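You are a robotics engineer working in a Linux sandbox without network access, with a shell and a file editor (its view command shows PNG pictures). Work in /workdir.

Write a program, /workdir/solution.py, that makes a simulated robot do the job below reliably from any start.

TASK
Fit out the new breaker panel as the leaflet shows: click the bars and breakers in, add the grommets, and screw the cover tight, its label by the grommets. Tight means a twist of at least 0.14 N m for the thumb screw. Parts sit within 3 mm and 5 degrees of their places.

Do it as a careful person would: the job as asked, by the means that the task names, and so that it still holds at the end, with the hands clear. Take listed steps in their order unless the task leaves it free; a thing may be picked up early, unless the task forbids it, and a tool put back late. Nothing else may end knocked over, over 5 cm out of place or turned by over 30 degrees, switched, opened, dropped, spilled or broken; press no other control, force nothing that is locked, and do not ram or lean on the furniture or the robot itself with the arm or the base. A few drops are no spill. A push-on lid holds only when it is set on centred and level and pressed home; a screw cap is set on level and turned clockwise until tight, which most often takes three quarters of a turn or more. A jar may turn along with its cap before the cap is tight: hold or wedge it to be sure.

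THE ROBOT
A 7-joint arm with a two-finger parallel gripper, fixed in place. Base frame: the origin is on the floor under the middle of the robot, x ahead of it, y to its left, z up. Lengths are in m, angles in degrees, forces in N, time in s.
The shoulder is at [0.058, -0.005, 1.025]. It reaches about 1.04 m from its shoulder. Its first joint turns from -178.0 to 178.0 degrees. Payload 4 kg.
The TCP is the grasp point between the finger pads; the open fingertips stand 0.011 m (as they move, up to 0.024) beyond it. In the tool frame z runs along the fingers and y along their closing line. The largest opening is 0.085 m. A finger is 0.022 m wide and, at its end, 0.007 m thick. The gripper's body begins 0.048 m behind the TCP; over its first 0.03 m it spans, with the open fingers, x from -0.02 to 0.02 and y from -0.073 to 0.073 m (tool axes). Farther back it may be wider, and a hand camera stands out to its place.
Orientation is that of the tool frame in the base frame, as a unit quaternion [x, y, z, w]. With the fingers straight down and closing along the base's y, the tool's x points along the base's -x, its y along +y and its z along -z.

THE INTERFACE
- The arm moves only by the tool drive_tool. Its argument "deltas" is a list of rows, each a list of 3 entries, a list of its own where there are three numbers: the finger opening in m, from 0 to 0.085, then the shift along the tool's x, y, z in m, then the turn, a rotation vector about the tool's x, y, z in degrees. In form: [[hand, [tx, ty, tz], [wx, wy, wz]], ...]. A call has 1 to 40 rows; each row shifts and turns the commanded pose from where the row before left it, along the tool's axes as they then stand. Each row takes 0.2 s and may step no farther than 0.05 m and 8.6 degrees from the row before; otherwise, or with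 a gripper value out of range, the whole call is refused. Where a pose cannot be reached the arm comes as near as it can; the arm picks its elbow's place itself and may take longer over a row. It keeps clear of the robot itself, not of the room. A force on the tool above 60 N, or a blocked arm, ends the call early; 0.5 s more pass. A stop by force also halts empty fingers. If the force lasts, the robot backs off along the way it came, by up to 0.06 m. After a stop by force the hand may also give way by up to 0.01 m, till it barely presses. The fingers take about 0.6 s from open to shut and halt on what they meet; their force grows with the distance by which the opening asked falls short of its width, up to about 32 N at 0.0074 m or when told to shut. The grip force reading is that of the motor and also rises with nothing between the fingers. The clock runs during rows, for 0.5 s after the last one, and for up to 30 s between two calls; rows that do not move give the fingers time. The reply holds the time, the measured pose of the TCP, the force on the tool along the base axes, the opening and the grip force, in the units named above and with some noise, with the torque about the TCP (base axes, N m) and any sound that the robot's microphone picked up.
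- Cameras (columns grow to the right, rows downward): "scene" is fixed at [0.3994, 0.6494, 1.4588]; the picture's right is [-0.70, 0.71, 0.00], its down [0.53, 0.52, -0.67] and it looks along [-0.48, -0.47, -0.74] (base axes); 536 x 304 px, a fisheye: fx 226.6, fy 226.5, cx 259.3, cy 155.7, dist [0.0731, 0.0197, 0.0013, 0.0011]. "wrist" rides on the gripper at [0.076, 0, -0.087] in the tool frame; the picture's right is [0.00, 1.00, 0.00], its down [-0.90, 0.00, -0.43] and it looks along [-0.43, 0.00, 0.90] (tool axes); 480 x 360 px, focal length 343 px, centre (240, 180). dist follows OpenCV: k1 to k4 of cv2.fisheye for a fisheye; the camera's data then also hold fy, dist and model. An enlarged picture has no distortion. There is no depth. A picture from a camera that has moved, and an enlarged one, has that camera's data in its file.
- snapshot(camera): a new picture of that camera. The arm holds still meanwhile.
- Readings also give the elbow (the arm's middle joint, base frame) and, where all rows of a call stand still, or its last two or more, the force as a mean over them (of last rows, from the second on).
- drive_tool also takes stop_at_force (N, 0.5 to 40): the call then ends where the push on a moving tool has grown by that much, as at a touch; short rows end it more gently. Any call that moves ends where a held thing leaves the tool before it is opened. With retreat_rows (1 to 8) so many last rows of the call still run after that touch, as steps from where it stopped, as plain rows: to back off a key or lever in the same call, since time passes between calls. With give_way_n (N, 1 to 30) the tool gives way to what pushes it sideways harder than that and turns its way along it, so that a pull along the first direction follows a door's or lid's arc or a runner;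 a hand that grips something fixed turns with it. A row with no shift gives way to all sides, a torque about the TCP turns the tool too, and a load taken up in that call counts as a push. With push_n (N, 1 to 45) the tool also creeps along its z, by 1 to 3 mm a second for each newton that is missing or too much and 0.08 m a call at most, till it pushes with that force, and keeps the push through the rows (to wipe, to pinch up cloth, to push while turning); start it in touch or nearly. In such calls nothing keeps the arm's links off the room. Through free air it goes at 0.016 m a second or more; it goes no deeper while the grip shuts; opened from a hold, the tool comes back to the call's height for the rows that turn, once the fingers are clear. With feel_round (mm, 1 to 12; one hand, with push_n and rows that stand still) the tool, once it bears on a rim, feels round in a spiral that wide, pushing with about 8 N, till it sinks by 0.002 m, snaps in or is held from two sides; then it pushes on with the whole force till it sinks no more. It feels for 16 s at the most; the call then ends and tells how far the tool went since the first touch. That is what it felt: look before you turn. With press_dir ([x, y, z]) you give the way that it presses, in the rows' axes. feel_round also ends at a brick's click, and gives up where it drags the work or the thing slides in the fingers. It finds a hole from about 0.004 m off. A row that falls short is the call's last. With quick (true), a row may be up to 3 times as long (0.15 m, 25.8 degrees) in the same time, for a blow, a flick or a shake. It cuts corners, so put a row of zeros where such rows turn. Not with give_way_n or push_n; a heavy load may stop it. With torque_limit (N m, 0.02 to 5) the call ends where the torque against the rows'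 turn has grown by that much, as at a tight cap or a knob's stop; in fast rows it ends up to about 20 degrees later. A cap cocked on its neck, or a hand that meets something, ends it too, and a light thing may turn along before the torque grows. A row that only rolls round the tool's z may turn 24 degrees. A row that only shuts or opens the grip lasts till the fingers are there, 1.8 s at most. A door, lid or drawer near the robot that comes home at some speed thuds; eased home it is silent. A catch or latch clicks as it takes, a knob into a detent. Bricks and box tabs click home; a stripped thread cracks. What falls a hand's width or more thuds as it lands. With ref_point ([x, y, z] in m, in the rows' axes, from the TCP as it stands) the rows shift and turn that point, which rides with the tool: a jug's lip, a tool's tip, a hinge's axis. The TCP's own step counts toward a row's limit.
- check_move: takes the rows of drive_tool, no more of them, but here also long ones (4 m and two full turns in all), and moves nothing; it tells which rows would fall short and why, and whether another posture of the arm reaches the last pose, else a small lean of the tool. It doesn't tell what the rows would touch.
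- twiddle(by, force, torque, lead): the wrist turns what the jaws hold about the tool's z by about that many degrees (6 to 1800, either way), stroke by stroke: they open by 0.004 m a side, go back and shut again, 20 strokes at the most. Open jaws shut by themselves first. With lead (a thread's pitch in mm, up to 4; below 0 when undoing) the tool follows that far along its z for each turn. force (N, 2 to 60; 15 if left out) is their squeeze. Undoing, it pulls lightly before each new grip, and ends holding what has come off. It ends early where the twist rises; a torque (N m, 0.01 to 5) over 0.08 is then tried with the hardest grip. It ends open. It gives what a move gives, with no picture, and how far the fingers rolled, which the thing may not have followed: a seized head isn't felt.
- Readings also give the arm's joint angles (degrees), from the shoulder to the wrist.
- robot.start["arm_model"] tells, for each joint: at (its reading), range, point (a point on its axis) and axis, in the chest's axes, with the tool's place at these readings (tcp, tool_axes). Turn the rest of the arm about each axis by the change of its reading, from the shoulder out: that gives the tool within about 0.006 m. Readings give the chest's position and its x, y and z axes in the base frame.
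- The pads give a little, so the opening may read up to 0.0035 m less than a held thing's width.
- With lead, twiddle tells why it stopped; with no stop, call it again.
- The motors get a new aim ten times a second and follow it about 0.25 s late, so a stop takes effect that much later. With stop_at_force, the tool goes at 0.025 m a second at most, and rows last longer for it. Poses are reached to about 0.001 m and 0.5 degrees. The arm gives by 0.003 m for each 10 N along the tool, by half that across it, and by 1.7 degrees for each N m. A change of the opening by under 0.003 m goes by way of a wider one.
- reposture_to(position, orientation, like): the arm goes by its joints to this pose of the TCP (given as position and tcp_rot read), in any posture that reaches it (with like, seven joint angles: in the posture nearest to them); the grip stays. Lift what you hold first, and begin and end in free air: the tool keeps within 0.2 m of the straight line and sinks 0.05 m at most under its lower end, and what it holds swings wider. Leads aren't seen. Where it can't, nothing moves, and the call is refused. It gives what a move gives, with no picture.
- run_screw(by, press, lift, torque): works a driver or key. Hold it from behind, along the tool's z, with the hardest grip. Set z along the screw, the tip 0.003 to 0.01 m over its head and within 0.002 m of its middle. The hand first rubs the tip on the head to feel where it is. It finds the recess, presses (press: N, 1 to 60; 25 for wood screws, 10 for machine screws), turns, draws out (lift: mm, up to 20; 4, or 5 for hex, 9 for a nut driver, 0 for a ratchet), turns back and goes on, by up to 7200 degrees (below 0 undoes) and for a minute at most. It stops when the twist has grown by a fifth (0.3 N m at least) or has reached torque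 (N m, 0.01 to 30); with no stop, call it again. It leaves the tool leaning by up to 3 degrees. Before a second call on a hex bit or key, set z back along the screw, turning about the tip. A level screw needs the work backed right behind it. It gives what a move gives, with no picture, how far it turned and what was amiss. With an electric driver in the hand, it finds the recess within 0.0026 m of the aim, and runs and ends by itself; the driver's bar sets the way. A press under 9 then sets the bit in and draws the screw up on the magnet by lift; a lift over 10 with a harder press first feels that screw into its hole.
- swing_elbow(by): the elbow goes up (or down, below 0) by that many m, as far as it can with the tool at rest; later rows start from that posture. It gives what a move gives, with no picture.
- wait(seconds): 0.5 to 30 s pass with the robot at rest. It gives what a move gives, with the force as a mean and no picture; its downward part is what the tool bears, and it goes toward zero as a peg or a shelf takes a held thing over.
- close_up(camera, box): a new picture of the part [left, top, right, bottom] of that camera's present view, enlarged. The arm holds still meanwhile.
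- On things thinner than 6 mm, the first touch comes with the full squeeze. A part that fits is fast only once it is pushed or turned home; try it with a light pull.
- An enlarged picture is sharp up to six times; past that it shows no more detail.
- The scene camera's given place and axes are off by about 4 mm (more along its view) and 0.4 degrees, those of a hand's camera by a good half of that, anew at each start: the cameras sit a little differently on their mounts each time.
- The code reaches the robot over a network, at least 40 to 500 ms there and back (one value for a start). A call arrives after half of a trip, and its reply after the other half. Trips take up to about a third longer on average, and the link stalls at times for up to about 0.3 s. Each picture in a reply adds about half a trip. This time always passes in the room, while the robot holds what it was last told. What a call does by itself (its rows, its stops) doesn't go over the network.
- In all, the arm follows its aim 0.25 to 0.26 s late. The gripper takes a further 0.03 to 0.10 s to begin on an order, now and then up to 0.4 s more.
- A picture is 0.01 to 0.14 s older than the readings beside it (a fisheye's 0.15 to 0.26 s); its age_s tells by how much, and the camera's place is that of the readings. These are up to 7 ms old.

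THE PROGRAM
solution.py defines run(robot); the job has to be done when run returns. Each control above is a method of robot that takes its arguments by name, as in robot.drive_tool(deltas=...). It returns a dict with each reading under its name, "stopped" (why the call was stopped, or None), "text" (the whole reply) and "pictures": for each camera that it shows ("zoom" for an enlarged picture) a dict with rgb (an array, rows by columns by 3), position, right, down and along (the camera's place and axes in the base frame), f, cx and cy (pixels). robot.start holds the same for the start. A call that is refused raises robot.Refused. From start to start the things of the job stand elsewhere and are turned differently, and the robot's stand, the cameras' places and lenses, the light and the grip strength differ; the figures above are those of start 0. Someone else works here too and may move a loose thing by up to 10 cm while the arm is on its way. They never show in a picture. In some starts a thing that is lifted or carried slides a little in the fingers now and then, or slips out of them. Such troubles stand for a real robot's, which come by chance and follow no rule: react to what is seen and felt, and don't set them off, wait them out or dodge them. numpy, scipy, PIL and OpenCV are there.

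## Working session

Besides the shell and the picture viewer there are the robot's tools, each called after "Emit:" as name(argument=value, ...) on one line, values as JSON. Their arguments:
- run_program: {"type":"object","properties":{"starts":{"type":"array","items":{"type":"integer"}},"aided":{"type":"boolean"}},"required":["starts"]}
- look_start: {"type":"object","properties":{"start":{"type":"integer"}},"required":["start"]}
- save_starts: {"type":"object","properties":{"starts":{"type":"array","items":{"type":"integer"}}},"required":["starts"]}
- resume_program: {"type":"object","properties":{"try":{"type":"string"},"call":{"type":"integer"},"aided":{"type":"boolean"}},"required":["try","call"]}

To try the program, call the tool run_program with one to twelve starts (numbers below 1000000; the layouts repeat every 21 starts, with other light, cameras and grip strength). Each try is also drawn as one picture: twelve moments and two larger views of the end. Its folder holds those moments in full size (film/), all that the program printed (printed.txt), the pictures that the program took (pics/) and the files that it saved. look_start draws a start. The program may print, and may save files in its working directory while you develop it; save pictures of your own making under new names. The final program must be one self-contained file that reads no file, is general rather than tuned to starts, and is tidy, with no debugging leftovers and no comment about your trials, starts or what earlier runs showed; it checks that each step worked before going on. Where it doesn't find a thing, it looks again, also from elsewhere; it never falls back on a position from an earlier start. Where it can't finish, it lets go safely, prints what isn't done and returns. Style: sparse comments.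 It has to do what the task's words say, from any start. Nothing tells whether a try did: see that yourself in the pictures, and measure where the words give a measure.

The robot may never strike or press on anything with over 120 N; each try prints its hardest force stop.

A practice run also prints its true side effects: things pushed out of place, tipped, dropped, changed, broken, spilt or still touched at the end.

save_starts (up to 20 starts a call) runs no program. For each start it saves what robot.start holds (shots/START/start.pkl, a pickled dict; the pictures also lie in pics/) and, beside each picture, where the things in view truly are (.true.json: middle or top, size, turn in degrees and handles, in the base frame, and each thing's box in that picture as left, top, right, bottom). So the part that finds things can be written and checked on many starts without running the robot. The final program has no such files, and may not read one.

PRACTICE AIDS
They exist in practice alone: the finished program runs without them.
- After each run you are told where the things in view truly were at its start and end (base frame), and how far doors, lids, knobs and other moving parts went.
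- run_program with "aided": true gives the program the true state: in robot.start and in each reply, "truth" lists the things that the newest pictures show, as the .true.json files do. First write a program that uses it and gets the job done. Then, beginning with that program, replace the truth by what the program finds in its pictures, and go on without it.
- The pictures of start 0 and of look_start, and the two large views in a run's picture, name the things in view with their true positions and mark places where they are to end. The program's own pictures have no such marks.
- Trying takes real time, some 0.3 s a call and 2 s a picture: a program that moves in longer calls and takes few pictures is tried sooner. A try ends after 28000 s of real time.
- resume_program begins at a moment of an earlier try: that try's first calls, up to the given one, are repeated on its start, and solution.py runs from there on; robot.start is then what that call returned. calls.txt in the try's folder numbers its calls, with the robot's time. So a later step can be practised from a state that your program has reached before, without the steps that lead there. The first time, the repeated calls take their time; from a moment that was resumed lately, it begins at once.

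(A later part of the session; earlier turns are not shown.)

```bash
cd /workdir; ls src dev my | head -150; wc -l src/*.py; cat src/a_geometry.py src/b_shapes.py
```

```text
dev:
ba.py
build.sh
c1.py
c2.py
c3.py
e1.py
e2.py
e3.py
e4.py
e5.py
e6.py
fw.py
hook.py
lg.sh
lib0.py
lib1.py
mont.py
sub.py
t1.py
t10.py
t11.py
t12.py
t13.py
t14.py
t15.py
t16.py
t17.py
t18.py
t19.py
t2.py
t20.py
t21.py
t22.py
t23.py
t24.py
t25.py
t26.py
t27.py
t28.py
t29.py
t3.py
t30.py
t31.py
t32.py
t33.py
t4.py
t5.py
t6.py
t7.py
t8.py
t9.py
undef.py
vis.py
x1.py
x2.py
x3.py
x4.py
x5.py

my:
H2.npy
cal2.npz
lay_0.pkl
lay_1.pkl
lay_10.pkl
lay_11.pkl
lay_14.pkl
lay_19.pkl
lay_2.pkl
lay_3.pkl
lay_4.pkl
lay_5.pkl
lay_7.pkl
lay_9.pkl
m.png
scenes0.png
scenes1.png
src_016
wrists.png

src:
a_geometry.py
b_shapes.py
c_vision.py
d_arm.py
e_scene.py
f_grips.py
g_job.py
  209 src/a_geometry.py
  186 src/b_shapes.py
  334 src/c_vision.py
  175 src/d_arm.py
  357 src/e_scene.py
  180 src/f_grips.py
  335 src/g_job.py
 1776 total
"""Fits out the bar breaker panel: bars, breakers, grommets, cover, thumb screws."""
import functools
import itertools

import cv2
import numpy as np
from scipy.ndimage import maximum_filter1d
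from scipy.spatial.transform import Rotation

MM = 0.001
EYE = np.eye(3)
UP = EYE[2]


# ---------------------------------------------------------------- geometry

def unit(v):
    v = np.asarray(v, float)
    return v / (np.linalg.norm(v, axis=-1, keepdims=True) + 1e-12)


def turn(vector):
    flat = np.array(vector, float).reshape(-1, 3)
    return (Rotation.from_rotvec(flat, degrees=True).as_matrix() if len(flat) else flat).reshape(np.shape(vector) + (3,))


def about(axis, degrees):
    return turn(np.multiply.outer(degrees, EYE[axis]))


def turn_vector(R):
    return Rotation.from_matrix(R).as_rotvec(degrees=True)


def angle_of(R):
    return np.degrees(np.arccos(np.clip((np.trace(R, axis1=-2, axis2=-1) - 1) / 2, -1, 1)))


def between(a, b):
    return np.degrees(np.arccos(np.clip(np.sum(unit(a) * unit(b), -1), -1, 1)))


def swing(a, b):
    """The least turn that takes direction a to b, as a vector."""
    axis = np.cross(a, b)
    if np.linalg.norm(axis) < 1e-9:
        axis = np.cross(a, EYE[np.argmin(np.abs(a))])
    return unit(axis) * between(a, b)


def plumb(R):
    """The nearest turn whose z points straight down."""
    return turn(swing(R[:, 2], -UP)) @ R


def transposed(R):
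    return np.swapaxes(R, -1, -2)


class Pose:
    """One rigid pose, or an array of them."""

    def __init__(self, p=(0, 0, 0), R=EYE):
        self.p, self.R = np.array(p, float), np.array(R, float)

    def __mul__(self, other):
        return Pose(self.p + (self.R @ other.p[..., None])[..., 0], self.R @ other.R)

    def __getitem__(self, index):
        return Pose(self.p[index], self.R[index])

    def __len__(self):
        return len(self.p)

    def inverse(self):
        back = transposed(self.R)
        return Pose(-(back @ self.p[..., None])[..., 0], back)

    def of(self, points):
        points = np.asarray(points, float)
        if self.p.ndim == 1:
            return points @ self.R.T + self.p
        return points @ transposed(self.R) + self.p[:, None]

    def moved(self, by):
        return Pose(self.p + by, self.R)

    def raised(self, by):
        return self.moved(UP * by)

    def backed(self, by):
        return self.moved(-self.R[..., 2] * by)

    @property
    def yaw(self):
        return np.degrees(np.arctan2(self.R[1, 0], self.R[0, 0]))

    @staticmethod
    def stack(poses):
        return Pose([q.p for q in poses], [q.R for q in poses])

    @staticmethod
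    def join(arrays):
        return Pose(np.concatenate([q.p for q in arrays]), np.concatenate([q.R for q in arrays]))


class Solids:
    """Oriented blocks; a round one is a cylinder about its z."""

    def __init__(self, centre, R, half, colour, round_):
        self.centre, self.R, self.half, self.colour, self.round = centre, R, half, colour, round_

    @staticmethod
    def of(rows):
        a = np.array([tuple(r) + (0,) * (8 - len(r)) for r in rows], float).reshape(-1, 8)
        ends = a[:, :6].reshape(-1, 3, 2) * MM
        return Solids(ends.mean(2), np.tile(EYE, (len(a), 1, 1)), np.abs(ends[..., 1] - ends[..., 0]) / 2,
                      a[:, 6].astype(int), a[:, 7] > 0)

    @staticmethod
    def join(items):
        items = [s.fields() for s in items] or [Solids.of([]).fields()]
        return Solids(*map(np.concatenate, zip(*items)))

    def fields(self):
        return self.centre, self.R, self.half, self.colour, self.round

    def __getitem__(self, index):
        return Solids(*[f[index] for f in self.fields()])

    def __len__(self):
        return len(self.centre)

    def at(self, pose):
        return Solids(pose.of(self.centre), pose.R @ self.R, self.half, self.colour, self.round)

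    def corners(self):
        signs = np.array(list(itertools.product((-1, 1), repeat=3)))
        return self.centre[:, None] + (signs * self.half[:, None]) @ transposed(self.R)

    def hull(self):
        """Corners of the blocks and points on the cylinders' rims."""
        rim = np.array([(np.cos(a), np.sin(a), z) for a in np.arange(16) * np.pi / 8 for z in (-1, 1)])
        rims = [centre + (rim * half) @ R.T for centre, R, half, _, _ in zip(*self[self.round].fields())]
        return np.concatenate([self[~self.round].corners().reshape(-1, 3)] + rims)

    def distances(self, points):
        """Signed distances, points by blocks."""
        q = np.einsum('pbi,bij->pbj', points[:, None] - self.centre, self.R)
        d = np.abs(q) - self.half
        d[:, self.round, :2] = (np.linalg.norm(q[..., :2], axis=-1) - self.half[:, 0])[:, self.round, None]
        return np.linalg.norm(np.maximum(d, 0), axis=-1) + np.minimum(d.max(-1), 0)

    def hit(self, i, origin, rays):
        """How far along each ray block i is met; infinite for a miss."""
        o, v, half = (origin - self.centre[i]) @ self.R[i], rays @ self.R[i] + 1e-12, self.half[i]
        a, b = (-half - o) / v, (half - o) / v
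        near, far = np.minimum(a, b), np.maximum(a, b)
        if self.round[i]:
            vv = v[..., 0] ** 2 + v[..., 1] ** 2
            mid = -(v[..., :2] @ o[:2]) / vv
            chord = mid ** 2 - (o[:2] @ o[:2] - half[0] ** 2) / vv
            chord = np.sign(chord) * np.sqrt(np.abs(chord))
            near[..., 0], far[..., 0] = mid - chord, mid + chord
        near = np.maximum(np.maximum(near[..., 0], near[..., 1]), near[..., 2])
        far = np.minimum(np.minimum(far[..., 0], far[..., 1]), far[..., 2])
        return np.where((near < far) & (far > 0), near, np.inf)

    def blocks(self, eye, points, slack):
        """Which points are hidden from the eye."""
        hidden = np.zeros(len(points), bool)
        if len(points):
            rays, far = unit(points - eye), np.linalg.norm(points - eye, axis=1)
            along = (self.centre - eye) @ rays.T
            aside = np.sum((self.centre - eye) ** 2, 1)[:, None] - along ** 2
            for i in np.nonzero((aside < np.sum(self.half ** 2, 1)[:, None]).any(1))[0]:
                hidden |= self.hit(i, eye, rays) < far - slack
        return hidden


def gaps(body, poses, world, limit=0.03):
    """The gap between each block of the body and the world at each pose, up to limit; below 0 they overlap."""
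    result = np.full((len(poses), len(body)), limit)
    extent = (np.abs(world.R) @ world.half[..., None])[..., 0] + limit
    world_low, world_high = world.centre - extent, world.centre + extent
    for first in range(0, len(poses), 400):
        part = poses[first:first + 400]
        centres, axes = part.of(body.centre), part.R[:, None] @ body.R
        extent = (np.abs(axes) @ body.half[..., None])[..., 0]
        low, high = centres - extent, centres + extent
        k, j = np.nonzero(((low.min(0)[:, None] < world_high) & (high.max(0)[:, None] > world_low)).all(-1))
        n, pair = np.nonzero(((low[:, k] < world_high[j]) & (high[:, k] > world_low[j])).all(-1))
        k, j = k[pair], j[pair]
        t, a, b = np.einsum('ni,nij->nj', centres[n, k] - world.centre[j], world.R[j]), world.half[j], body.half[k]
        C = transposed(world.R[j]) @ axes[n, k]
        A = np.abs(C)
        gap = np.maximum((np.abs(t) - a - np.einsum('nij,nj->ni', A, b)).max(1),
                         (np.abs(np.einsum('ni,nij->nj', t, C)) - b - np.einsum('ni,nij->nj', a, A)).max(1))
        n, k, t, a, b, C, A, gap = [x[gap < limit] for x in (n, k, t, a, b, C, A, gap)]
        for i in range(3):
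            u, v = (i + 1) % 3, (i + 2) % 3
            length = np.sqrt(np.maximum(1 - C[:, i] ** 2, 1e-4))
            apart = np.abs(t[:, v, None] * C[:, u] - t[:, u, None] * C[:, v]) - a[:, u, None] * A[:, v] - a[:, v, None] * A[:, u] \
                - b[:, [1, 2, 0]] * A[:, i][:, [2, 0, 1]] - b[:, [2, 0, 1]] * A[:, i][:, [1, 2, 0]]
            gap = np.maximum(gap, np.where(length > 0.05, apart / length, -1).max(1))
        np.minimum.at(result, (first + n, k), gap)
    return result


# ---------------------------------------------------------------- shapes (mm)

WOOD, PALE, GREY, BLACK, RED, BLUE, YELLOW, GREEN, WHITE, BRASS, STEEL, OTHER = range(12)


def ring(centre, radius, axis=2, sign=1, count=10):
    """A round mark on a face, as edge rows: point, tangent, two normals, smooth, weight."""
    u, v, n = EYE[(axis + 1) % 3], EYE[(axis + 2) % 3], EYE[axis] * sign
    a = (np.arange(count)[:, None] + 0.5) * 2 * np.pi / count
    out, along = np.cos(a) * u + np.sin(a) * v, np.cos(a) * v - np.sin(a) * u
    return [np.r_[(centre + radius * o) * MM, t, n, n, 0] for o, t in zip(out, along)]


class Shape:
    """Blocks, with points sampled on their edges and faces for matching with pictures."""

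    def __init__(self, name, rows, key, step, marks=(), same=(EYE,), rests=(EYE,), paint=(), bevel=0, twins=()):
        self.name, self.key, self.step, self.same, self.rests = name, key, step * MM, np.array(same), np.array(rests)
        self.solids, self.looks, self.bevel = Solids.of(rows), Solids.of(list(rows) + list(paint)), bevel * MM
        self.twins, self.corners = list(twins), self.solids.hull()
        self.middle = (self.corners.min(0) + self.corners.max(0)) / 2
        self.radius = np.linalg.norm(self.corners - self.middle, axis=1).max()
        self.colours = sorted(set(self.looks.colour))
        shuffled = np.random.default_rng(0).permutation
        self.edges = shuffled(self.sample_edges(self.step) + list(marks))
        self.skin = shuffled(self.sample_skin(self.step))

    def apart(self, turns, R):
        """The angles between turns of the shape, its symmetry aside."""
        return angle_of(transposed(turns)[..., None, :, :] @ (R @ self.same)).min(-1)

    def colour_at(self, points):
        inside = self.looks.distances(points) < 0
        last = len(self.looks) - 1 - inside[:, ::-1].argmax(1)
        return np.where(inside.any(1), self.looks.colour[last], -1)

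    def sample_edges(self, step):
        rows, s = [], self.looks
        for centre, half, round_ in zip(s.centre, s.half, s.round):
            if round_:
                count = 24
                for a in np.arange(count) * 360 / count:
                    out, along = about(2, a).T[:2]
                    for end in (-1, 1) if half[0] > step or a % 45 == 0 else ():
                        rows.append(np.r_[centre + out * half[0] + UP * end * half[2], along, out, UP * end, 0])
                    for z in (-0.6, 0, 0.6) if half[2] > step else ():
                        rows.append(np.r_[centre + out * half[0] + UP * z * half[2], UP,
                                          about(2, a - 180 / count)[:, 0], about(2, a + 180 / count)[:, 0], 1])
                continue
            for axis, i, j in itertools.product(range(3), (-1, 1), (-1, 1)):
                n, m = EYE[(axis + 1) % 3] * i, EYE[(axis + 2) % 3] * j
                count = int(2 * half[axis] / step + 0.6)
                for t in (np.arange(count) + 0.5) * 2 / max(count, 1) - 1:
                    rows.append(np.r_[centre + (n + m + EYE[axis] * t) * half, EYE[axis], n, m, 0])
        rows = np.array(rows)
        P, n, m = rows[:, :3], rows[:, 6:9] * 4e-5, rows[:, 9:12] * 4e-5
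        own, above, beside, across = [self.colour_at(P + i * n + j * m) for i, j in ((-1, -1), (1, -1), (-1, 1), (1, 1))]
        hidden = (above >= 0) & (beside >= 0)
        seamless = ((above == own) | (beside == own) | (above == across) & (above >= 0) & (across == own)
                    | (beside == across) & (beside >= 0) & (across == own))
        rows[above >= 0, 6:9] = rows[above >= 0, 9:12]
        rows[beside >= 0, 9:12] = rows[beside >= 0, 6:9]
        return list(rows[(rows[:, 12] > 0) | ~hidden & ~seamless])

    def sample_skin(self, step):
        """Rows of point, normal, area and colour."""
        rows, s = [], self.looks
        for centre, half, colour, round_ in zip(s.centre, s.half, s.colour, s.round):
            counts = np.maximum((2 * half / step / 1.3).round().astype(int), 1)
            ticks = [((np.arange(c) + 0.5) * 2 / c - 1) * h for c, h in zip(counts, half)]
            for axis, sign in itertools.product((2,) if round_ else range(3), (-1, 1)):
                spots = np.array(list(itertools.product(*ticks[:axis], [sign * half[axis]], *ticks[axis + 1:])))
                area = 4 * half.prod() / half[axis] / len(spots)
                rows += [np.r_[centre + q, EYE[axis] * sign, area, colour] for q in spots
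                         if not round_ or np.hypot(*q[:2]) < half[0] * 0.9]
            for out, z in itertools.product(about(2, np.arange(0, 360, 30))[:, :, 0], ticks[2]) if round_ else ():
                rows.append(np.r_[centre + out * half[0] + UP * z, out, np.pi * half[0] * half[2] / 3 / counts[2], colour])
        rows = np.array(rows)
        return rows[self.colour_at(rows[:, :3] + rows[:, 3:6] * 4e-5) < 0]

    def turned(self, pose, R):
        """The pose after a turn about the shape's middle, in its own axes."""
        return pose * Pose(self.middle - R @ self.middle, R)

    def levelled(self, pose, floor):
        """The nearest pose in which the shape rests flat on the floor, if there is one close by."""
        turns = (pose.R @ self.same)[:, None] @ transposed(self.rests)
        i, j = np.unravel_index(turns[..., 2, 2].argmax(), turns.shape[:2])
        if turns[i, j, 2, 2] < 0.985 or abs(pose.of(self.corners)[:, 2].min() - floor) > 0.005:
            return None
        return self.resting(*pose.of(self.middle)[:2], floor, turn(swing(turns[i, j, :, 2], UP)) @ pose.R)

    def resting(self, x, y, floor, R):
        """The pose with that turn whose middle is over x, y and whose lowest point is on the floor."""
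        p = np.array([x, y, 0.0]) - R @ self.middle
        p[2] = floor - (self.corners @ R[2]).min()
        return Pose(p, R)


def mirrored(x0, x1, y0, y1, *rest, x=(1, -1), y=(1, -1)):
    return [(i * x0, i * x1, j * y0, j * y1, *rest) for i in x for j in y]


def disc(x, y, radius, z0, z1, colour):
    return x - radius, x + radius, y - radius, y + radius, z0, z1, colour, 1


RIM, BUS, SEAT, NOTCH, PITCH = 66, 14, 32, 42, 19
HANDLE = (-35, 35, 48, 56, 3, 25)
HOLES = [(i * 147, j * 82) for i, j in ((-1, -1), (1, 1), (1, -1), (-1, 1))]
SIDES = [EYE, about(1, 90), about(1, -90), about(0, 90), about(0, -90), about(0, 180)]
HALF_TURNS = [EYE, about(2, 180), about(0, 180), about(1, 180)]


def panel_shape():
    rows = [(-160, 160, -95, 95, 1, 6, GREY), (-160, 160, 91, 95, 1, RIM, GREY), (-160, 160, -95, -91, 1, NOTCH, GREY),
            (-115, 115, -42.7, 42.7, 6, BUS, BLACK)]
    rows += mirrored(156, 160, -95, 95, 1, RIM, GREY, y=(1,)) + mirrored(138, 156, 73, 91, 51, RIM, GREY)
    rows += mirrored(10.5, 69.5, -95, -91, NOTCH, RIM, GREY, y=(1,)) + mirrored(90.5, 160, -95, -91, NOTCH, RIM, GREY, y=(1,))
    rows += mirrored(-118, 118, 39.3, 42.7, 6, 20.3, BLACK, x=(1,)) + mirrored(160, 178, -9, 9, 0, 3, GREY, y=(1,))
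    for y, colour in ((65, WHITE), (-65, GREEN)):
        rows += [(-73.5, 73.5, y - 9.5, y + 9.5, 6, SEAT, colour)]
        for wall in ((70.5, 73.5, y - 9.5, y + 9.5), (25, 73.5, y - 9.5, y - 6.5), (25, 73.5, y + 6.5, y + 9.5)):
            rows += mirrored(*wall, SEAT, 37.5, colour, y=(1,))
    paint = [(x - 1.4, x + 1.4, 12.5, 27.5, BUS, 20.5, OTHER) for x in np.arange(-5.5, 6) * PITCH]
    marks = [row for x, y in HOLES for row in ring((x, y, RIM), 2.75, count=12)]
    return Shape('panel', rows, GREEN, 8, marks, paint=paint)


def breaker_shape(name, poles, colour):
    w, t = poles * PITCH / 2 - 0.5, 5 if poles == 1 else 14.5
    rows = [(-w, w, -38, 38, 0, 49.5, BLACK), (-w, w, -22, 22, 49.5, 60, colour), (-t, t, -11.8, -3.8, 60, 70, colour)]
    paint = [disc((i - (poles - 1) / 2) * PITCH, -31, 3.6, 49.5, 49.7, STEEL) for i in range(poles)]
    return Shape(name, rows, colour, 5, rests=SIDES[:5], paint=paint, bevel=1.3, twins=[about(2, 180)])


def bar_shape(name, colour):
    xs = np.arange(-60, 61, 12)
    marks = [row for x in xs for side in (1, -1) for row in ring((x, 6 * side, 7), 1.8, 1, side, 4)]
    return Shape(name, [(-70, 70, -6, 6, 0, 14, colour)], colour, 6, marks, HALF_TURNS[:2], [SIDES[i] for i in (0, 1, 3, 5)],
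                 [disc(x, 0, 3.4, 14, 15.6, colour) for x in xs], 0.8, about(0, [90, 180, 270]))


def cover_shape():
    rows = mirrored(-160, 160, 23, 95, 0, 3, GREY, x=(1,)) + mirrored(115, 160, -23, 23, 0, 3, GREY, y=(1,))
    rows += [HANDLE + (BLACK,)]
    marks = [row for x, y in HOLES for row in ring((x, y, 3), 3.5, count=12)]
    return Shape('cover', rows, GREY, 10, marks, paint=[(-114, 114, -73, -29.3, 3, 3.2, WHITE)], bevel=0.5)


PANEL = panel_shape()
GROUND_BAR, NEUTRAL_BAR = bar_shape('ground bar', BRASS), bar_shape('neutral bar', STEEL)
MAIN, DOUBLE = breaker_shape('main breaker', 2, BLACK), breaker_shape('double breaker', 2, GREEN)
RED_20, BLUE_15, YELLOW_GF = [breaker_shape(name + ' breaker', 1, colour)
                              for name, colour in (('red', RED), ('blue', BLUE), ('yellow', YELLOW))]
GROMMET = Shape('grommet', mirrored(-15, 15, 2.5, 6.5, 0, 24, BLACK, x=(1,)) + [(-10, 10, -2.5, 2.5, 0, 24, BLACK)],
                BLACK, 3.5, same=HALF_TURNS, rests=[SIDES[i] for i in (0, 1, 3)], bevel=1.2, twins=[about(1, 90)])
COVER = cover_shape()
SCREW = Shape('thumb screw', [disc(0, 0, 9.5, 14, 28, STEEL), disc(0, 0, 2.5, 0, 14, STEEL)], STEEL, 3.5,
              same=about(2, np.arange(0, 360, 15)), rests=[SIDES[i] for i in (0, 1, 5)], bevel=0.5)
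LEAFLET = Shape('leaflet', [(-210, 210, 0, 300, -4, 0, WHITE)], WHITE, 14, rests=[about(0, 60)])
STRIP = Shape('screw strip', [(-85, 85, -14, 14, 0, 16, PALE)], PALE, 8, same=HALF_TURNS[:2])
REST = Shape('cover rest', [(-80, 80, -8, 8, 0, 18, PALE)], PALE, 8, same=HALF_TURNS[:2])
BENCH = Solids.of([(-650, 650, -275, 400, -100, 0, WOOD), (-1500, 1500, 400, 500, 0, 1000, OTHER),
                   (680, 800, -1500, 1500, 0, 1000, OTHER)])


def fingertip(opening):
    """How far the fingertips stand beyond the TCP."""
    return np.interp(opening, [0, 0.02, 0.03, 0.044, 0.06, 0.072, 0.085],
                     [0.0243, 0.0243, 0.0236, 0.0219, 0.0187, 0.0154, 0.0109])


def hand_shape(opening):
    """The first four blocks are the fingers' ends."""
    y, z = opening / 2 / MM, fingertip(opening) / MM
    rows = mirrored(-11, 11, y, y + 7.5, z - 6, z, BLACK, x=(1,)) + mirrored(-11, 11, y, y + 13, z - 37, z - 6, BLACK, x=(1,))
    rows += mirrored(-15, 15, y + 2, y + 31, z - 58, z - 37, BLACK, x=(1,))
    rows += mirrored(-20, 20, max(y - 12, 0), max(y + 31, 50), -48, z - 50, BLACK, x=(1,))
    reach = max(y + 31, 63)
    rows += [(-20, 20, -reach, reach, -93, -48, BLACK), (-56, -30, -16, 16, -120, -77, BLACK),
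             (35, 99, -15, 15, -122, -77, BLACK), (30, 80, -49, 49, -172, -123, BLACK),
             (-37, 37, -37, 37, -150, -90, BLACK), (-45, 45, -45, 45, -355, -150, BLACK)]
    return Solids.of(rows)
```

```bash
cd /workdir; cat src/c_vision.py
```

```text
# ---------------------------------------------------------------- pictures

# Colour, share, then mean and spread of log red/green, log blue/green and log brightness, all relative to the table.
TONES = np.array([
    (WOOD, 0, 0.2, -0.03, 0.06, -0.60, 0.03, 0.05, 0.30), (WOOD, 0, 0.8, 0.00, 0.00, 0.00, 0.02, 0.03, 0.14),
    (PALE, 0, 0.8, -0.03, 0.03, 0.43, 0.03, 0.04, 0.13), (PALE, 0, 0.2, -0.10, 0.12, 0.42, 0.02, 0.07, 0.10),
    (PALE, 1, 1.0, 0.02, 0.01, -0.67, 0.03, 0.05, 0.18), (GREY, 0, 1.0, -0.13, 0.22, 0.05, 0.02, 0.03, 0.25),
    (GREY, 1, 0.2, -0.22, 0.27, -0.78, 0.06, 0.05, 0.22), (GREY, 1, 0.8, -0.14, 0.23, -0.38, 0.03, 0.04, 0.23),
    (BLACK, 0, 0.2, -0.13, 0.25, -1.33, 0.03, 0.04, 0.27), (BLACK, 0, 0.8, -0.11, 0.21, -0.54, 0.02, 0.03, 0.25),
    (BLACK, 1, 1.0, -0.06, 0.15, -0.95, 0.04, 0.06, 0.22), (RED, 0, 1.0, 0.53, 0.17, -0.15, 0.27, 0.03, 0.30),
    (RED, 1, 1.0, 0.78, 0.12, -0.84, 0.08, 0.05, 0.16), (BLUE, 0, 1.0, -0.27, 0.58, -0.14, 0.07, 0.10, 0.22),
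    (BLUE, 1, 1.0, -0.31, 0.64, -0.85, 0.07, 0.06, 0.22), (YELLOW, 0, 1.0, 0.05, -0.67, 0.07, 0.04, 0.19, 0.15),
    (YELLOW, 1, 1.0, 0.11, -0.83, -0.53, 0.03, 0.16, 0.20), (GREEN, 0, 1.0, -0.48, -0.09, -0.21, 0.08, 0.06, 0.13),
    (GREEN, 1, 1.0, -0.37, 0.06, -0.95, 0.09, 0.08, 0.41), (WHITE, 0, 1.0, -0.11, 0.19, 0.48, 0.02, 0.03, 0.15),
    (WHITE, 1, 1.0, -0.10, 0.15, 0.18, 0.02, 0.04, 0.35), (BRASS, 0, 0.6, 0.00, -0.20, 0.17, 0.04, 0.06, 0.21),
    (BRASS, 0, 0.4, -0.09, 0.00, 0.43, 0.03, 0.13, 0.15), (BRASS, 1, 0.7, 0.13, -0.34, -0.63, 0.03, 0.08, 0.15),
    (BRASS, 1, 0.3, 0.05, -0.15, -0.34, 0.04, 0.09, 0.29), (STEEL, 0, 0.2, -0.18, 0.27, 0.00, 0.04, 0.05, 0.15),
    (STEEL, 0, 0.8, -0.12, 0.21, 0.37, 0.02, 0.03, 0.27), (STEEL, 1, 0.8, -0.02, 0.04, -0.34, 0.02, 0.04, 0.23),
    (STEEL, 1, 0.2, -0.09, 0.16, 0.04, 0.03, 0.04, 0.33), (OTHER, 0, 0.5, -0.10, 0.10, -0.40, 0.25, 0.30, 0.60),
], np.float32)
TABLE_TONE = np.array([0.14, -0.23, 5.15], np.float32)


def camera_pose(picture):
    u, _, v = np.linalg.svd(np.array([picture['right'], picture['down'], picture['along']], float).T)
    return Pose(picture['position'], u @ v)


def tones_of(rgb):
    r, g, b = np.moveaxis(np.log(rgb.astype(np.float32) + 20), -1, 0)
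    return np.stack([r - g, b - g, (r + g + b) / 3], -1)


def table_tone(tones, guess):
    """The commonest wood-like tone of a picture, or the guess where it shows too little wood."""
    tones = tones[::3, ::3].reshape(-1, 3)
    tone = guess
    for spread in ((0.05, 0.07, 0.3), (0.035, 0.05, 0.2), (0.025, 0.035, 0.15), (0.02, 0.03, 0.12)):
        weights = np.exp(-0.5 * (((tones - tone) / spread) ** 2).sum(1))
        if weights.mean() < 0.008:
            return guess
        tone = (weights @ tones / weights.sum()).astype(np.float32)
    return tone


class View:
    """A wrist picture, prepared for matching. Colours and depths are kept at half size."""

    def __init__(self, picture, arm):
        self.arm, self.tool, self.rgb = arm, arm.reading, picture['rgb']
        self.lens = self.tool.inverse() * camera_pose(picture)
        self.f, self.centre = picture['f'], np.array([picture['cx'], picture['cy']]) - 0.5
        self.size = np.array(self.rgb.shape[1::-1])
        self.fingers = hand_shape(arm.width)[:8].at(arm.pose)
        smooth = cv2.GaussianBlur(self.rgb.astype(np.float32), (0, 0), 0.7)
        dx, dy = cv2.Sobel(smooth, -1, 1, 0, scale=1 / 8), cv2.Sobel(smooth, -1, 0, 1, scale=1 / 8)
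        xx, xy, yy = (dx * dx).mean(2), (dx * dy).mean(2), (dy * dy).mean(2)
        field = np.dstack([xx - yy, 2 * xy]) / (xx + yy + (2.5 + 0.025 * smooth.mean(2)) ** 2)[..., None]
        self.field = cv2.resize(field, None, fx=0.5, fy=0.5, interpolation=cv2.INTER_AREA)
        tones = tones_of(cv2.resize(self.rgb, None, fx=0.5, fy=0.5, interpolation=cv2.INTER_AREA))
        self.tone = table_tone(tones, arm.tone)
        odds = np.zeros((OTHER + 1, 2) + tones.shape[:2], np.float32)
        tones = np.moveaxis(tones - self.tone, -1, 0).copy()
        for colour, side, share, *row in TONES:
            z = sum(((tones[i] - row[i]) / row[i + 3]) ** 2 for i in range(3))
            z = np.square(1 / (1 + z / 9))
            odds[int(colour), int(side)] += share / np.prod(row[3:]) * z * z * z
        self.odds = (odds / odds.sum((0, 1))).astype(np.float16)
        self.depth = self.expected = self.world = None

    @property
    def pose(self):
        return Pose(self.tool.p, self.arm.bias @ self.tool.R) * self.lens * self.arm.mount

    def project(self, points):
        q = self.pose.inverse().of(points)
        return q[..., :2] / np.maximum(q[..., 2:], 1e-3) * self.f + self.centre, q[..., 2]

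    def rays(self, pixels):
        return np.concatenate([(pixels - self.centre) / self.f, np.ones(pixels.shape[:-1] + (1,))], -1) @ self.pose.R.T

    def shows(self, points, margin=0):
        pixels, depth = self.project(points)
        return (depth > 0.03) & np.all((pixels >= margin) & (pixels <= self.size - 1 - margin), -1)

    def expect(self, world):
        """Renders what is known, so that only the rest counts as evidence."""
        self.world, eye = world, self.pose.p
        shape = self.odds.shape[2:]
        rays = self.rays(np.dstack(np.meshgrid(np.arange(shape[1]), np.arange(shape[0]))) * 2 + 0.5)
        self.depth, colours = np.full(shape, 9, np.float32), np.full(shape, OTHER)
        solids = Solids.join([world, self.fingers])
        pixels, depth = self.project(solids.corners())
        low = np.where(depth.min(1, keepdims=True) > 0.01, pixels.min(1) // 2, 0)
        high = np.where(depth.min(1, keepdims=True) > 0.01, pixels.max(1) // 2 + 2, self.size)
        low, high = [np.clip(a, 0, shape[::-1]).astype(int) for a in (low, high)]
        for i in np.nonzero((high > low).all(1) & (depth.max(1) > 0))[0]:
            part = np.s_[low[i, 1]:high[i, 1], low[i, 0]:high[i, 0]]
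            far = solids.hit(i, eye, rays[part]) * (i < len(world) or 1e-3)
            nearer = far < self.depth[part]
            self.depth[part][nearer], colours[part][nearer] = far[nearer], solids.colour[i]
        points = rays * self.depth[..., None]
        normals = np.cross(np.gradient(points, axis=0), np.gradient(points, axis=1))
        self.labels = colours * 2 + (np.abs(unit(normals)[..., 2]) < 0.6)
        self.expected = np.where(colours == OTHER, 0.3, 0).astype(np.float32)
        for label in np.unique(self.labels):
            near = cv2.dilate((self.labels == label).astype(np.uint8), np.ones((3, 3)))
            self.expected = np.maximum(self.expected, near * self.odds[label // 2, label % 2])
        self.depth[[0, -1]], self.depth[:, [0, -1]] = 0, 0
        return self

    def gain(self, colour):
        """By how much each pixel looks more like a top or a side of this colour than like what is expected there."""
        return np.clip(np.log((self.odds[colour].astype(np.float32) + 0.005) / (self.expected + 0.012)) / 2.5, -1, 1)

    def outline(self, shape, pose):
        """The shape's edge rows that the picture can show, moved onto the rounding of the edges."""
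        rows, eye = shape.edges, pose.inverse().of(self.pose.p)
        a, b = [np.sum((eye - rows[:, :3]) * rows[:, i:i + 3], 1) for i in (6, 9)]
        seen = np.where(rows[:, 12] > 0, a * b < 0, np.maximum(a, b) > 0.01) & self.shows(pose.of(rows[:, :3]), 4)
        others = Solids.join([shape.solids.at(pose), self.fingers] + [self.world] * (self.world is not None))
        seen[seen] = ~others.blocks(self.pose.p, pose.of(rows[seen, :3]), 0.001)
        rows, a, b = rows[seen], a[seen, None], b[seen, None]
        n, m = rows[:, 6:9], rows[:, 9:12]
        out = unit(np.where(a * b < 0, n * np.abs(b) + m * np.abs(a), n + m))
        rows[:, :3] += shape.bevel * (out - n - m) * (np.sum(n * m, 1, keepdims=True) < 0.5)
        return rows

    def match(self, rows, pose, reach):
        """For each edge row, the plane through the eye that holds the picture's edge, and its strength.
        Over a long reach the rows first vote on one shift for all."""
        points = pose.of(rows[:, :3])
        pixels, depth = self.project(points)
        along = unit(self.project(points + rows[:, 3:6] @ pose.R.T * 1e-4)[0] - pixels)
        across = along[:, ::-1] * [1, -1]
        scale = self.f / np.median(depth)
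        spread, leap = max(min(reach, 0.0015) * scale, 0.9), int(reach * scale * 1.3) * (reach > 0.002)
        steps = np.arange(-int(2 * spread + 1.5 * leap) - 3, int(2 * spread + 1.5 * leap) + 4)
        grid = pixels[:, None, None] + steps[:, None, None] * across[:, None, None] \
            + np.array([-1.5, 0, 1.5])[:, None] * along[:, None, None]
        grid = grid.reshape(len(rows), -1, 2).astype(np.float32)
        profile = cv2.remap(self.rgb, grid, None, cv2.INTER_LINEAR, borderMode=cv2.BORDER_REPLICATE)
        profile = profile.reshape(len(rows), -1, 3, 3).mean(2)
        slope = np.sqrt(((profile[:, 2:] - profile[:, :-2]) ** 2).mean(-1))
        left, mid, right = slope[:, :-2], slope[:, 1:-1], slope[:, 2:]
        offsets = steps[2:-2] + 0.5 * (left - right) / np.minimum(left - 2 * mid + right, -1e-6)
        strength = mid / (mid + 10 + 0.1 * profile[:, 2:-2].mean(-1)) * ((mid >= left) & (mid > right))
        index, shift = np.arange(len(rows)), 0
        if leap:
            votes = cv2.GaussianBlur(strength, (0, 1), 0.5 + 0.0004 * scale)
            shifts = np.array(list(itertools.product(np.linspace(-leap, leap, 2 * min(leap, 12) + 1), repeat=2)))
            sums = votes[index, (shifts @ across.T).round().astype(int) - steps[2]].sum(1)
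            shift = across @ shifts[np.argmax(sums * (1 - 0.05 * (shifts ** 2).sum(1) / leap ** 2))][:, None]
        best = index, np.argmax(strength * np.exp(-0.5 * ((offsets - shift) / spread) ** 2), 1)
        found = pixels + np.clip(offsets[best], steps[0], steps[-1])[:, None] * across
        return points, unit(np.cross(self.rays(found), self.rays(found + along))), strength[best], depth / self.f


FLAT, FREE = (0.01, 0.01, 1e-5, 1e-5, 1e-5, 0.2), (0.01, 0.01, 0.01, 0.2, 0.2, 0.2)


def align(shape, pose, views, slack, reaches=(3, 2, 1.5, 1, 0.7, 0.5), axes=EYE, calibrate=False):
    """Fits the pose to the pictures' edges, held back by slack (m, rad); also tells how well each edge point fits."""
    outlines = [(view, view.outline(shape, pose)) for view in views]
    outlines = [(view, rows) for view, rows in outlines if len(rows) > 3]
    if not outlines:
        return pose, np.zeros(1)
    arm = views[0].arm
    prior = np.diag(np.r_[slack, (0.003,) * 3 + (0.005,) * 6 if calibrate else ()] ** -2.0)
    for part in np.s_[:3, :3], np.s_[3:6, 3:6]:
        prior[part] = axes @ prior[part] @ axes.T
    total = np.zeros(len(prior))
    if calibrate:
        total[6:] = np.r_[arm.mount.p, np.radians(turn_vector([arm.mount.R, arm.bias])).ravel()]
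    for reach in np.array(reaches) * MM:
        H, g, fits = prior, prior @ total, []
        middle = pose.of(shape.middle)
        for view, rows in outlines:
            points, normals, strength, grain = view.match(rows, pose, reach)
            eye = view.pose
            miss = np.sum(normals * (points - eye.p), 1)
            J = np.c_[normals, np.cross(points - middle, normals)]
            if calibrate:
                J = np.c_[J, -normals @ eye.R, -np.cross(points - eye.p, normals) @ eye.R,
                          -np.cross(points - view.tool.p, normals)]
            weights = strength ** 2 / (1 + (miss / np.maximum(0.7 * reach, 0.6 * grain)) ** 2) ** 2 / (grain + 0.0005) ** 2
            H, g = H + J.T * weights @ J, g + J.T @ (weights * miss)
            fits.append(np.minimum(2.2 * strength, 1) * np.exp(-0.5 * (miss / (0.7 * grain + 0.0004)) ** 2))
        step = -np.linalg.solve(H, g)
        total += step
        R = turn(np.degrees(step[3:6]))
        pose = Pose(middle + step[:3] + R @ (pose.p - middle), R @ pose.R)
        if calibrate:
            arm.mount = arm.mount * Pose(step[6:9], turn(np.degrees(step[9:12])))
            arm.bias = turn(np.degrees(step[12:])) @ arm.bias
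    return pose, np.concatenate(fits)


class Evidence:
    """Scores many poses of one shape against some pictures."""

    def __init__(self, shape, views, random):
        self.shape, self.views, self.random = shape, views, random
        self.gains = [np.array([view.gain(c) for c in shape.colours]) for view in views]

    def pixels(self, view, seen, points):
        q = points.astype(np.float32) @ transposed(seen.R).astype(np.float32) + seen.p[:, None].astype(np.float32)
        scale = np.float32(view.f / 2) / np.maximum(q[..., 2], np.float32(0.01))
        height, width = view.depth.shape
        u = np.clip(q[..., 0] * scale + np.float32(view.centre[0] / 2 + 0.25), 0, width - 1).astype(np.int32)
        v = np.clip(q[..., 1] * scale + np.float32(view.centre[1] / 2 + 0.25), 0, height - 1).astype(np.int32)
        index = v * width + u
        return index, q[..., 2] < view.depth.ravel()[index] + np.float32(0.003), q

    def terms(self, poses, count):
        """Colour evidence, area seen, edge evidence and edge length seen."""
        shape = self.shape
        skin, edges = shape.skin[:count], shape.edges[:count]
        layer = 2 * np.searchsorted(shape.colours, skin[:, 7]) + (poses.R[:, 2] @ skin[:, 3:6].T < 0.6)
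        share = skin[:, 6] * shape.skin[:, 6].sum() / skin[:, 6].sum()
        result = np.zeros((4, len(poses)))
        for view, gains in zip(self.views, self.gains):
            seen = view.pose.inverse() * poses
            n = np.nonzero(view.shows(poses.of([shape.middle])[:, 0], -shape.radius * view.f / 0.25))[0]
            seen = seen[n]
            eye = seen.inverse().p
            far = np.linalg.norm(eye, axis=1)[:, None]

            def facing(rows, i):
                return (eye @ rows[:, i:i + 3].T - np.sum(rows[:, :3] * rows[:, i:i + 3], 1)) / far

            index, free, _ = self.pixels(view, seen, skin[:, :3])
            area = np.maximum(facing(skin, 3), 0) * free
            result[0, n] += (gains.ravel()[index + layer[n] * view.depth.size] * area) @ share
            result[1, n] += area @ share
            index, free, q = self.pixels(view, seen, edges[:, :3])
            a, b = facing(edges, 6), facing(edges, 9)
            free = free * np.where(a * b < 0, 1, (a > 0) * (edges[:, 12] == 0) * 0.7)
            t = edges[:, 3:6].astype(np.float32) @ transposed(seen.R).astype(np.float32)
            du, dv = t[..., 0] * q[..., 2] - q[..., 0] * t[..., 2], t[..., 1] * q[..., 2] - q[..., 1] * t[..., 2]
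            field = view.field.reshape(-1, 2)[index]
            agree = (field[..., 0] * (dv * dv - du * du) - 2 * field[..., 1] * du * dv) / (du * du + dv * dv + 1e-12)
            length = shape.step * len(shape.edges) / len(edges)
            result[2, n] += (agree * free).sum(1) * length
            result[3, n] += free.sum(1) * length
        return result

    def score(self, poses, count=None):
        colour, _, edge, length = self.terms(poses, count)
        return colour + (edge - 0.15 * length) * 1.5 * self.shape.step

    def guesses(self, count, turns, floor, within):
        """Poses that put a random telling point of the shape on a random pixel of its colour."""
        shape, random, poses = self.shape, self.random, []
        anchors = shape.skin[shape.skin[:, 7] == shape.key]
        maps = []
        for view, gains in zip(self.views, self.gains):
            gain = cv2.blur(gains[shape.colours.index(shape.key)].max(0), (2, 2)) * (view.depth > 0.01)
            v, u = np.nonzero(gain > 0.3)
            rays = view.rays(np.c_[u, v] * 2 + 0.5)
            keep = within(view.pose.p + rays * ((floor.level + 0.03 - view.pose.p[2]) / rays[:, 2])[:, None])
            maps.append((rays[keep], gain[v, u][keep] ** 2 / view.f ** 2))
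        whole = sum(weights.sum() for _, weights in maps)
        for view, (rays, weights) in zip(self.views, maps):
            n = int(count * weights.sum() / (whole + 1e-12))
            if n:
                rays, R = rays[random.choice(len(rays), n, p=weights / weights.sum())], turns(n)
                rows = anchors[random.integers(len(anchors), size=(n, 5))]
                facing = -np.einsum('nki,nji,nj->nk', rows[..., 3:6], R, rays) + random.random((n, 5))
                arm = np.einsum('nij,nj->ni', R, rows[np.arange(n), facing.argmax(1), :3])
                height = floor.level - (R[:, 2] @ shape.corners.T).min(1) + floor.spread * random.random(n)
                reach = (height + arm[:, 2] - view.pose.p[2]) / rays[:, 2]
                poses.append(Pose(view.pose.p + rays * reach[:, None] - arm, R))
        return floor.drop(shape, Pose.join(poses)) if poses else None

    def climb(self, poses, floor, tumble):
        """Improves each pose by random steps that grow smaller."""
        shape, random, n, tries = self.shape, self.random, len(poses), 36
        for size in (1, 0.8, 0.6, 0.45, 0.3, 0.2, 0.13, 0.08) * (1 + tumble):
            trial = poses[np.repeat(np.arange(n), tries)]
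            spin = random.normal(size=(n * tries, 3)) * [tumble, tumble, 1] * size * min(1.5 / shape.radius ** 0.7, 14)
            spin[1::tries] = 0, 0, 180
            shift = random.normal(size=(n * tries, 3)) * size * (0.002 + 0.16 * shape.corners.std(0))
            spin[::tries], shift[::tries], shift[1::tries] = 0, 0, 0
            spin[2::3] *= 0.2
            R = turn(spin) @ trial.R
            middle = trial.of([shape.middle])[:, 0] + np.einsum('nij,nj->ni', trial.R, shift)
            trial = floor.drop(shape, Pose(middle - R @ shape.middle, R))
            scores = self.score(trial, 110 if size > 0.25 else 260).reshape(n, tries)
            poses = trial[np.arange(n) * tries + scores.argmax(1)]
        return poses, scores.max(1)

    def search(self, turns, floor, within, count=3000, keep=8, tumble=False):
        """The likeliest poses, the best first."""
        poses = self.guesses(count, turns, floor, within)
        if poses is None:
            return []
        poses = poses[np.argsort(-self.score(poses, 70))[:400]]
        middles, chosen = poses.of([self.shape.middle])[:, 0], []
        for i in range(len(poses)):
            close = np.linalg.norm(middles[chosen] - middles[i], axis=1) < 0.5 * self.shape.radius + 0.005
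            alike = self.shape.apart(poses.R[chosen], poses.R[i]) < 25
            if not (close & alike).any() and close.sum() < 2 + 4 * tumble and len(chosen) < keep:
                chosen.append(i)
        poses, scores = self.climb(poses[chosen], floor, tumble)
        return [poses[i] for i in np.argsort(-scores) if scores[i] > 0]


class Floor:
    """Where a thing comes to rest: on a level, or on the known solids over it."""

    def __init__(self, level, solids=None, centre=None):
        self.level, self.spread, self.heights = level, 0, None
        if solids is not None:
            self.corner = centre[:2] - 0.4
            grid = np.dstack(np.meshgrid(*[np.arange(400) * 0.002 + c for c in self.corner], indexing='ij'))
            self.heights = np.full(grid.shape[:2], level)
            for i, corners in enumerate(solids.corners()):
                low, high = [np.clip((a[:2] - self.corner) / 0.002, 0, 400).astype(int)
                             for a in (corners.min(0), corners.max(0) + 0.002)]
                part, eye = np.s_[low[0]:high[0], low[1]:high[1]], np.r_[corners.mean(0)[:2], level + 50]
                rays = (np.dstack([grid[part], np.full(grid[part].shape[:2], level)]) - eye) / 50
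                self.heights[part] = np.maximum(self.heights[part], eye[2] - solids.hit(i, eye, rays))
            self.heights, self.spread = cv2.erode(self.heights, np.ones((2, 2))), 0.06

    def drop(self, shape, poses):
        lift = self.level - (poses.R[:, 2] @ shape.corners.T).min(1)
        if self.heights is not None:
            points = poses.of(shape.skin[:200, :3])
            cells = np.clip((points[..., :2] - self.corner) / 0.002 + 1, 0, 399).astype(int)
            lift = np.maximum(lift, (self.heights[cells[..., 0], cells[..., 1]] - points[..., 2]).max(1) + poses.p[:, 2])
        return Pose(np.c_[poses.p[:, :2], lift], poses.R)
```

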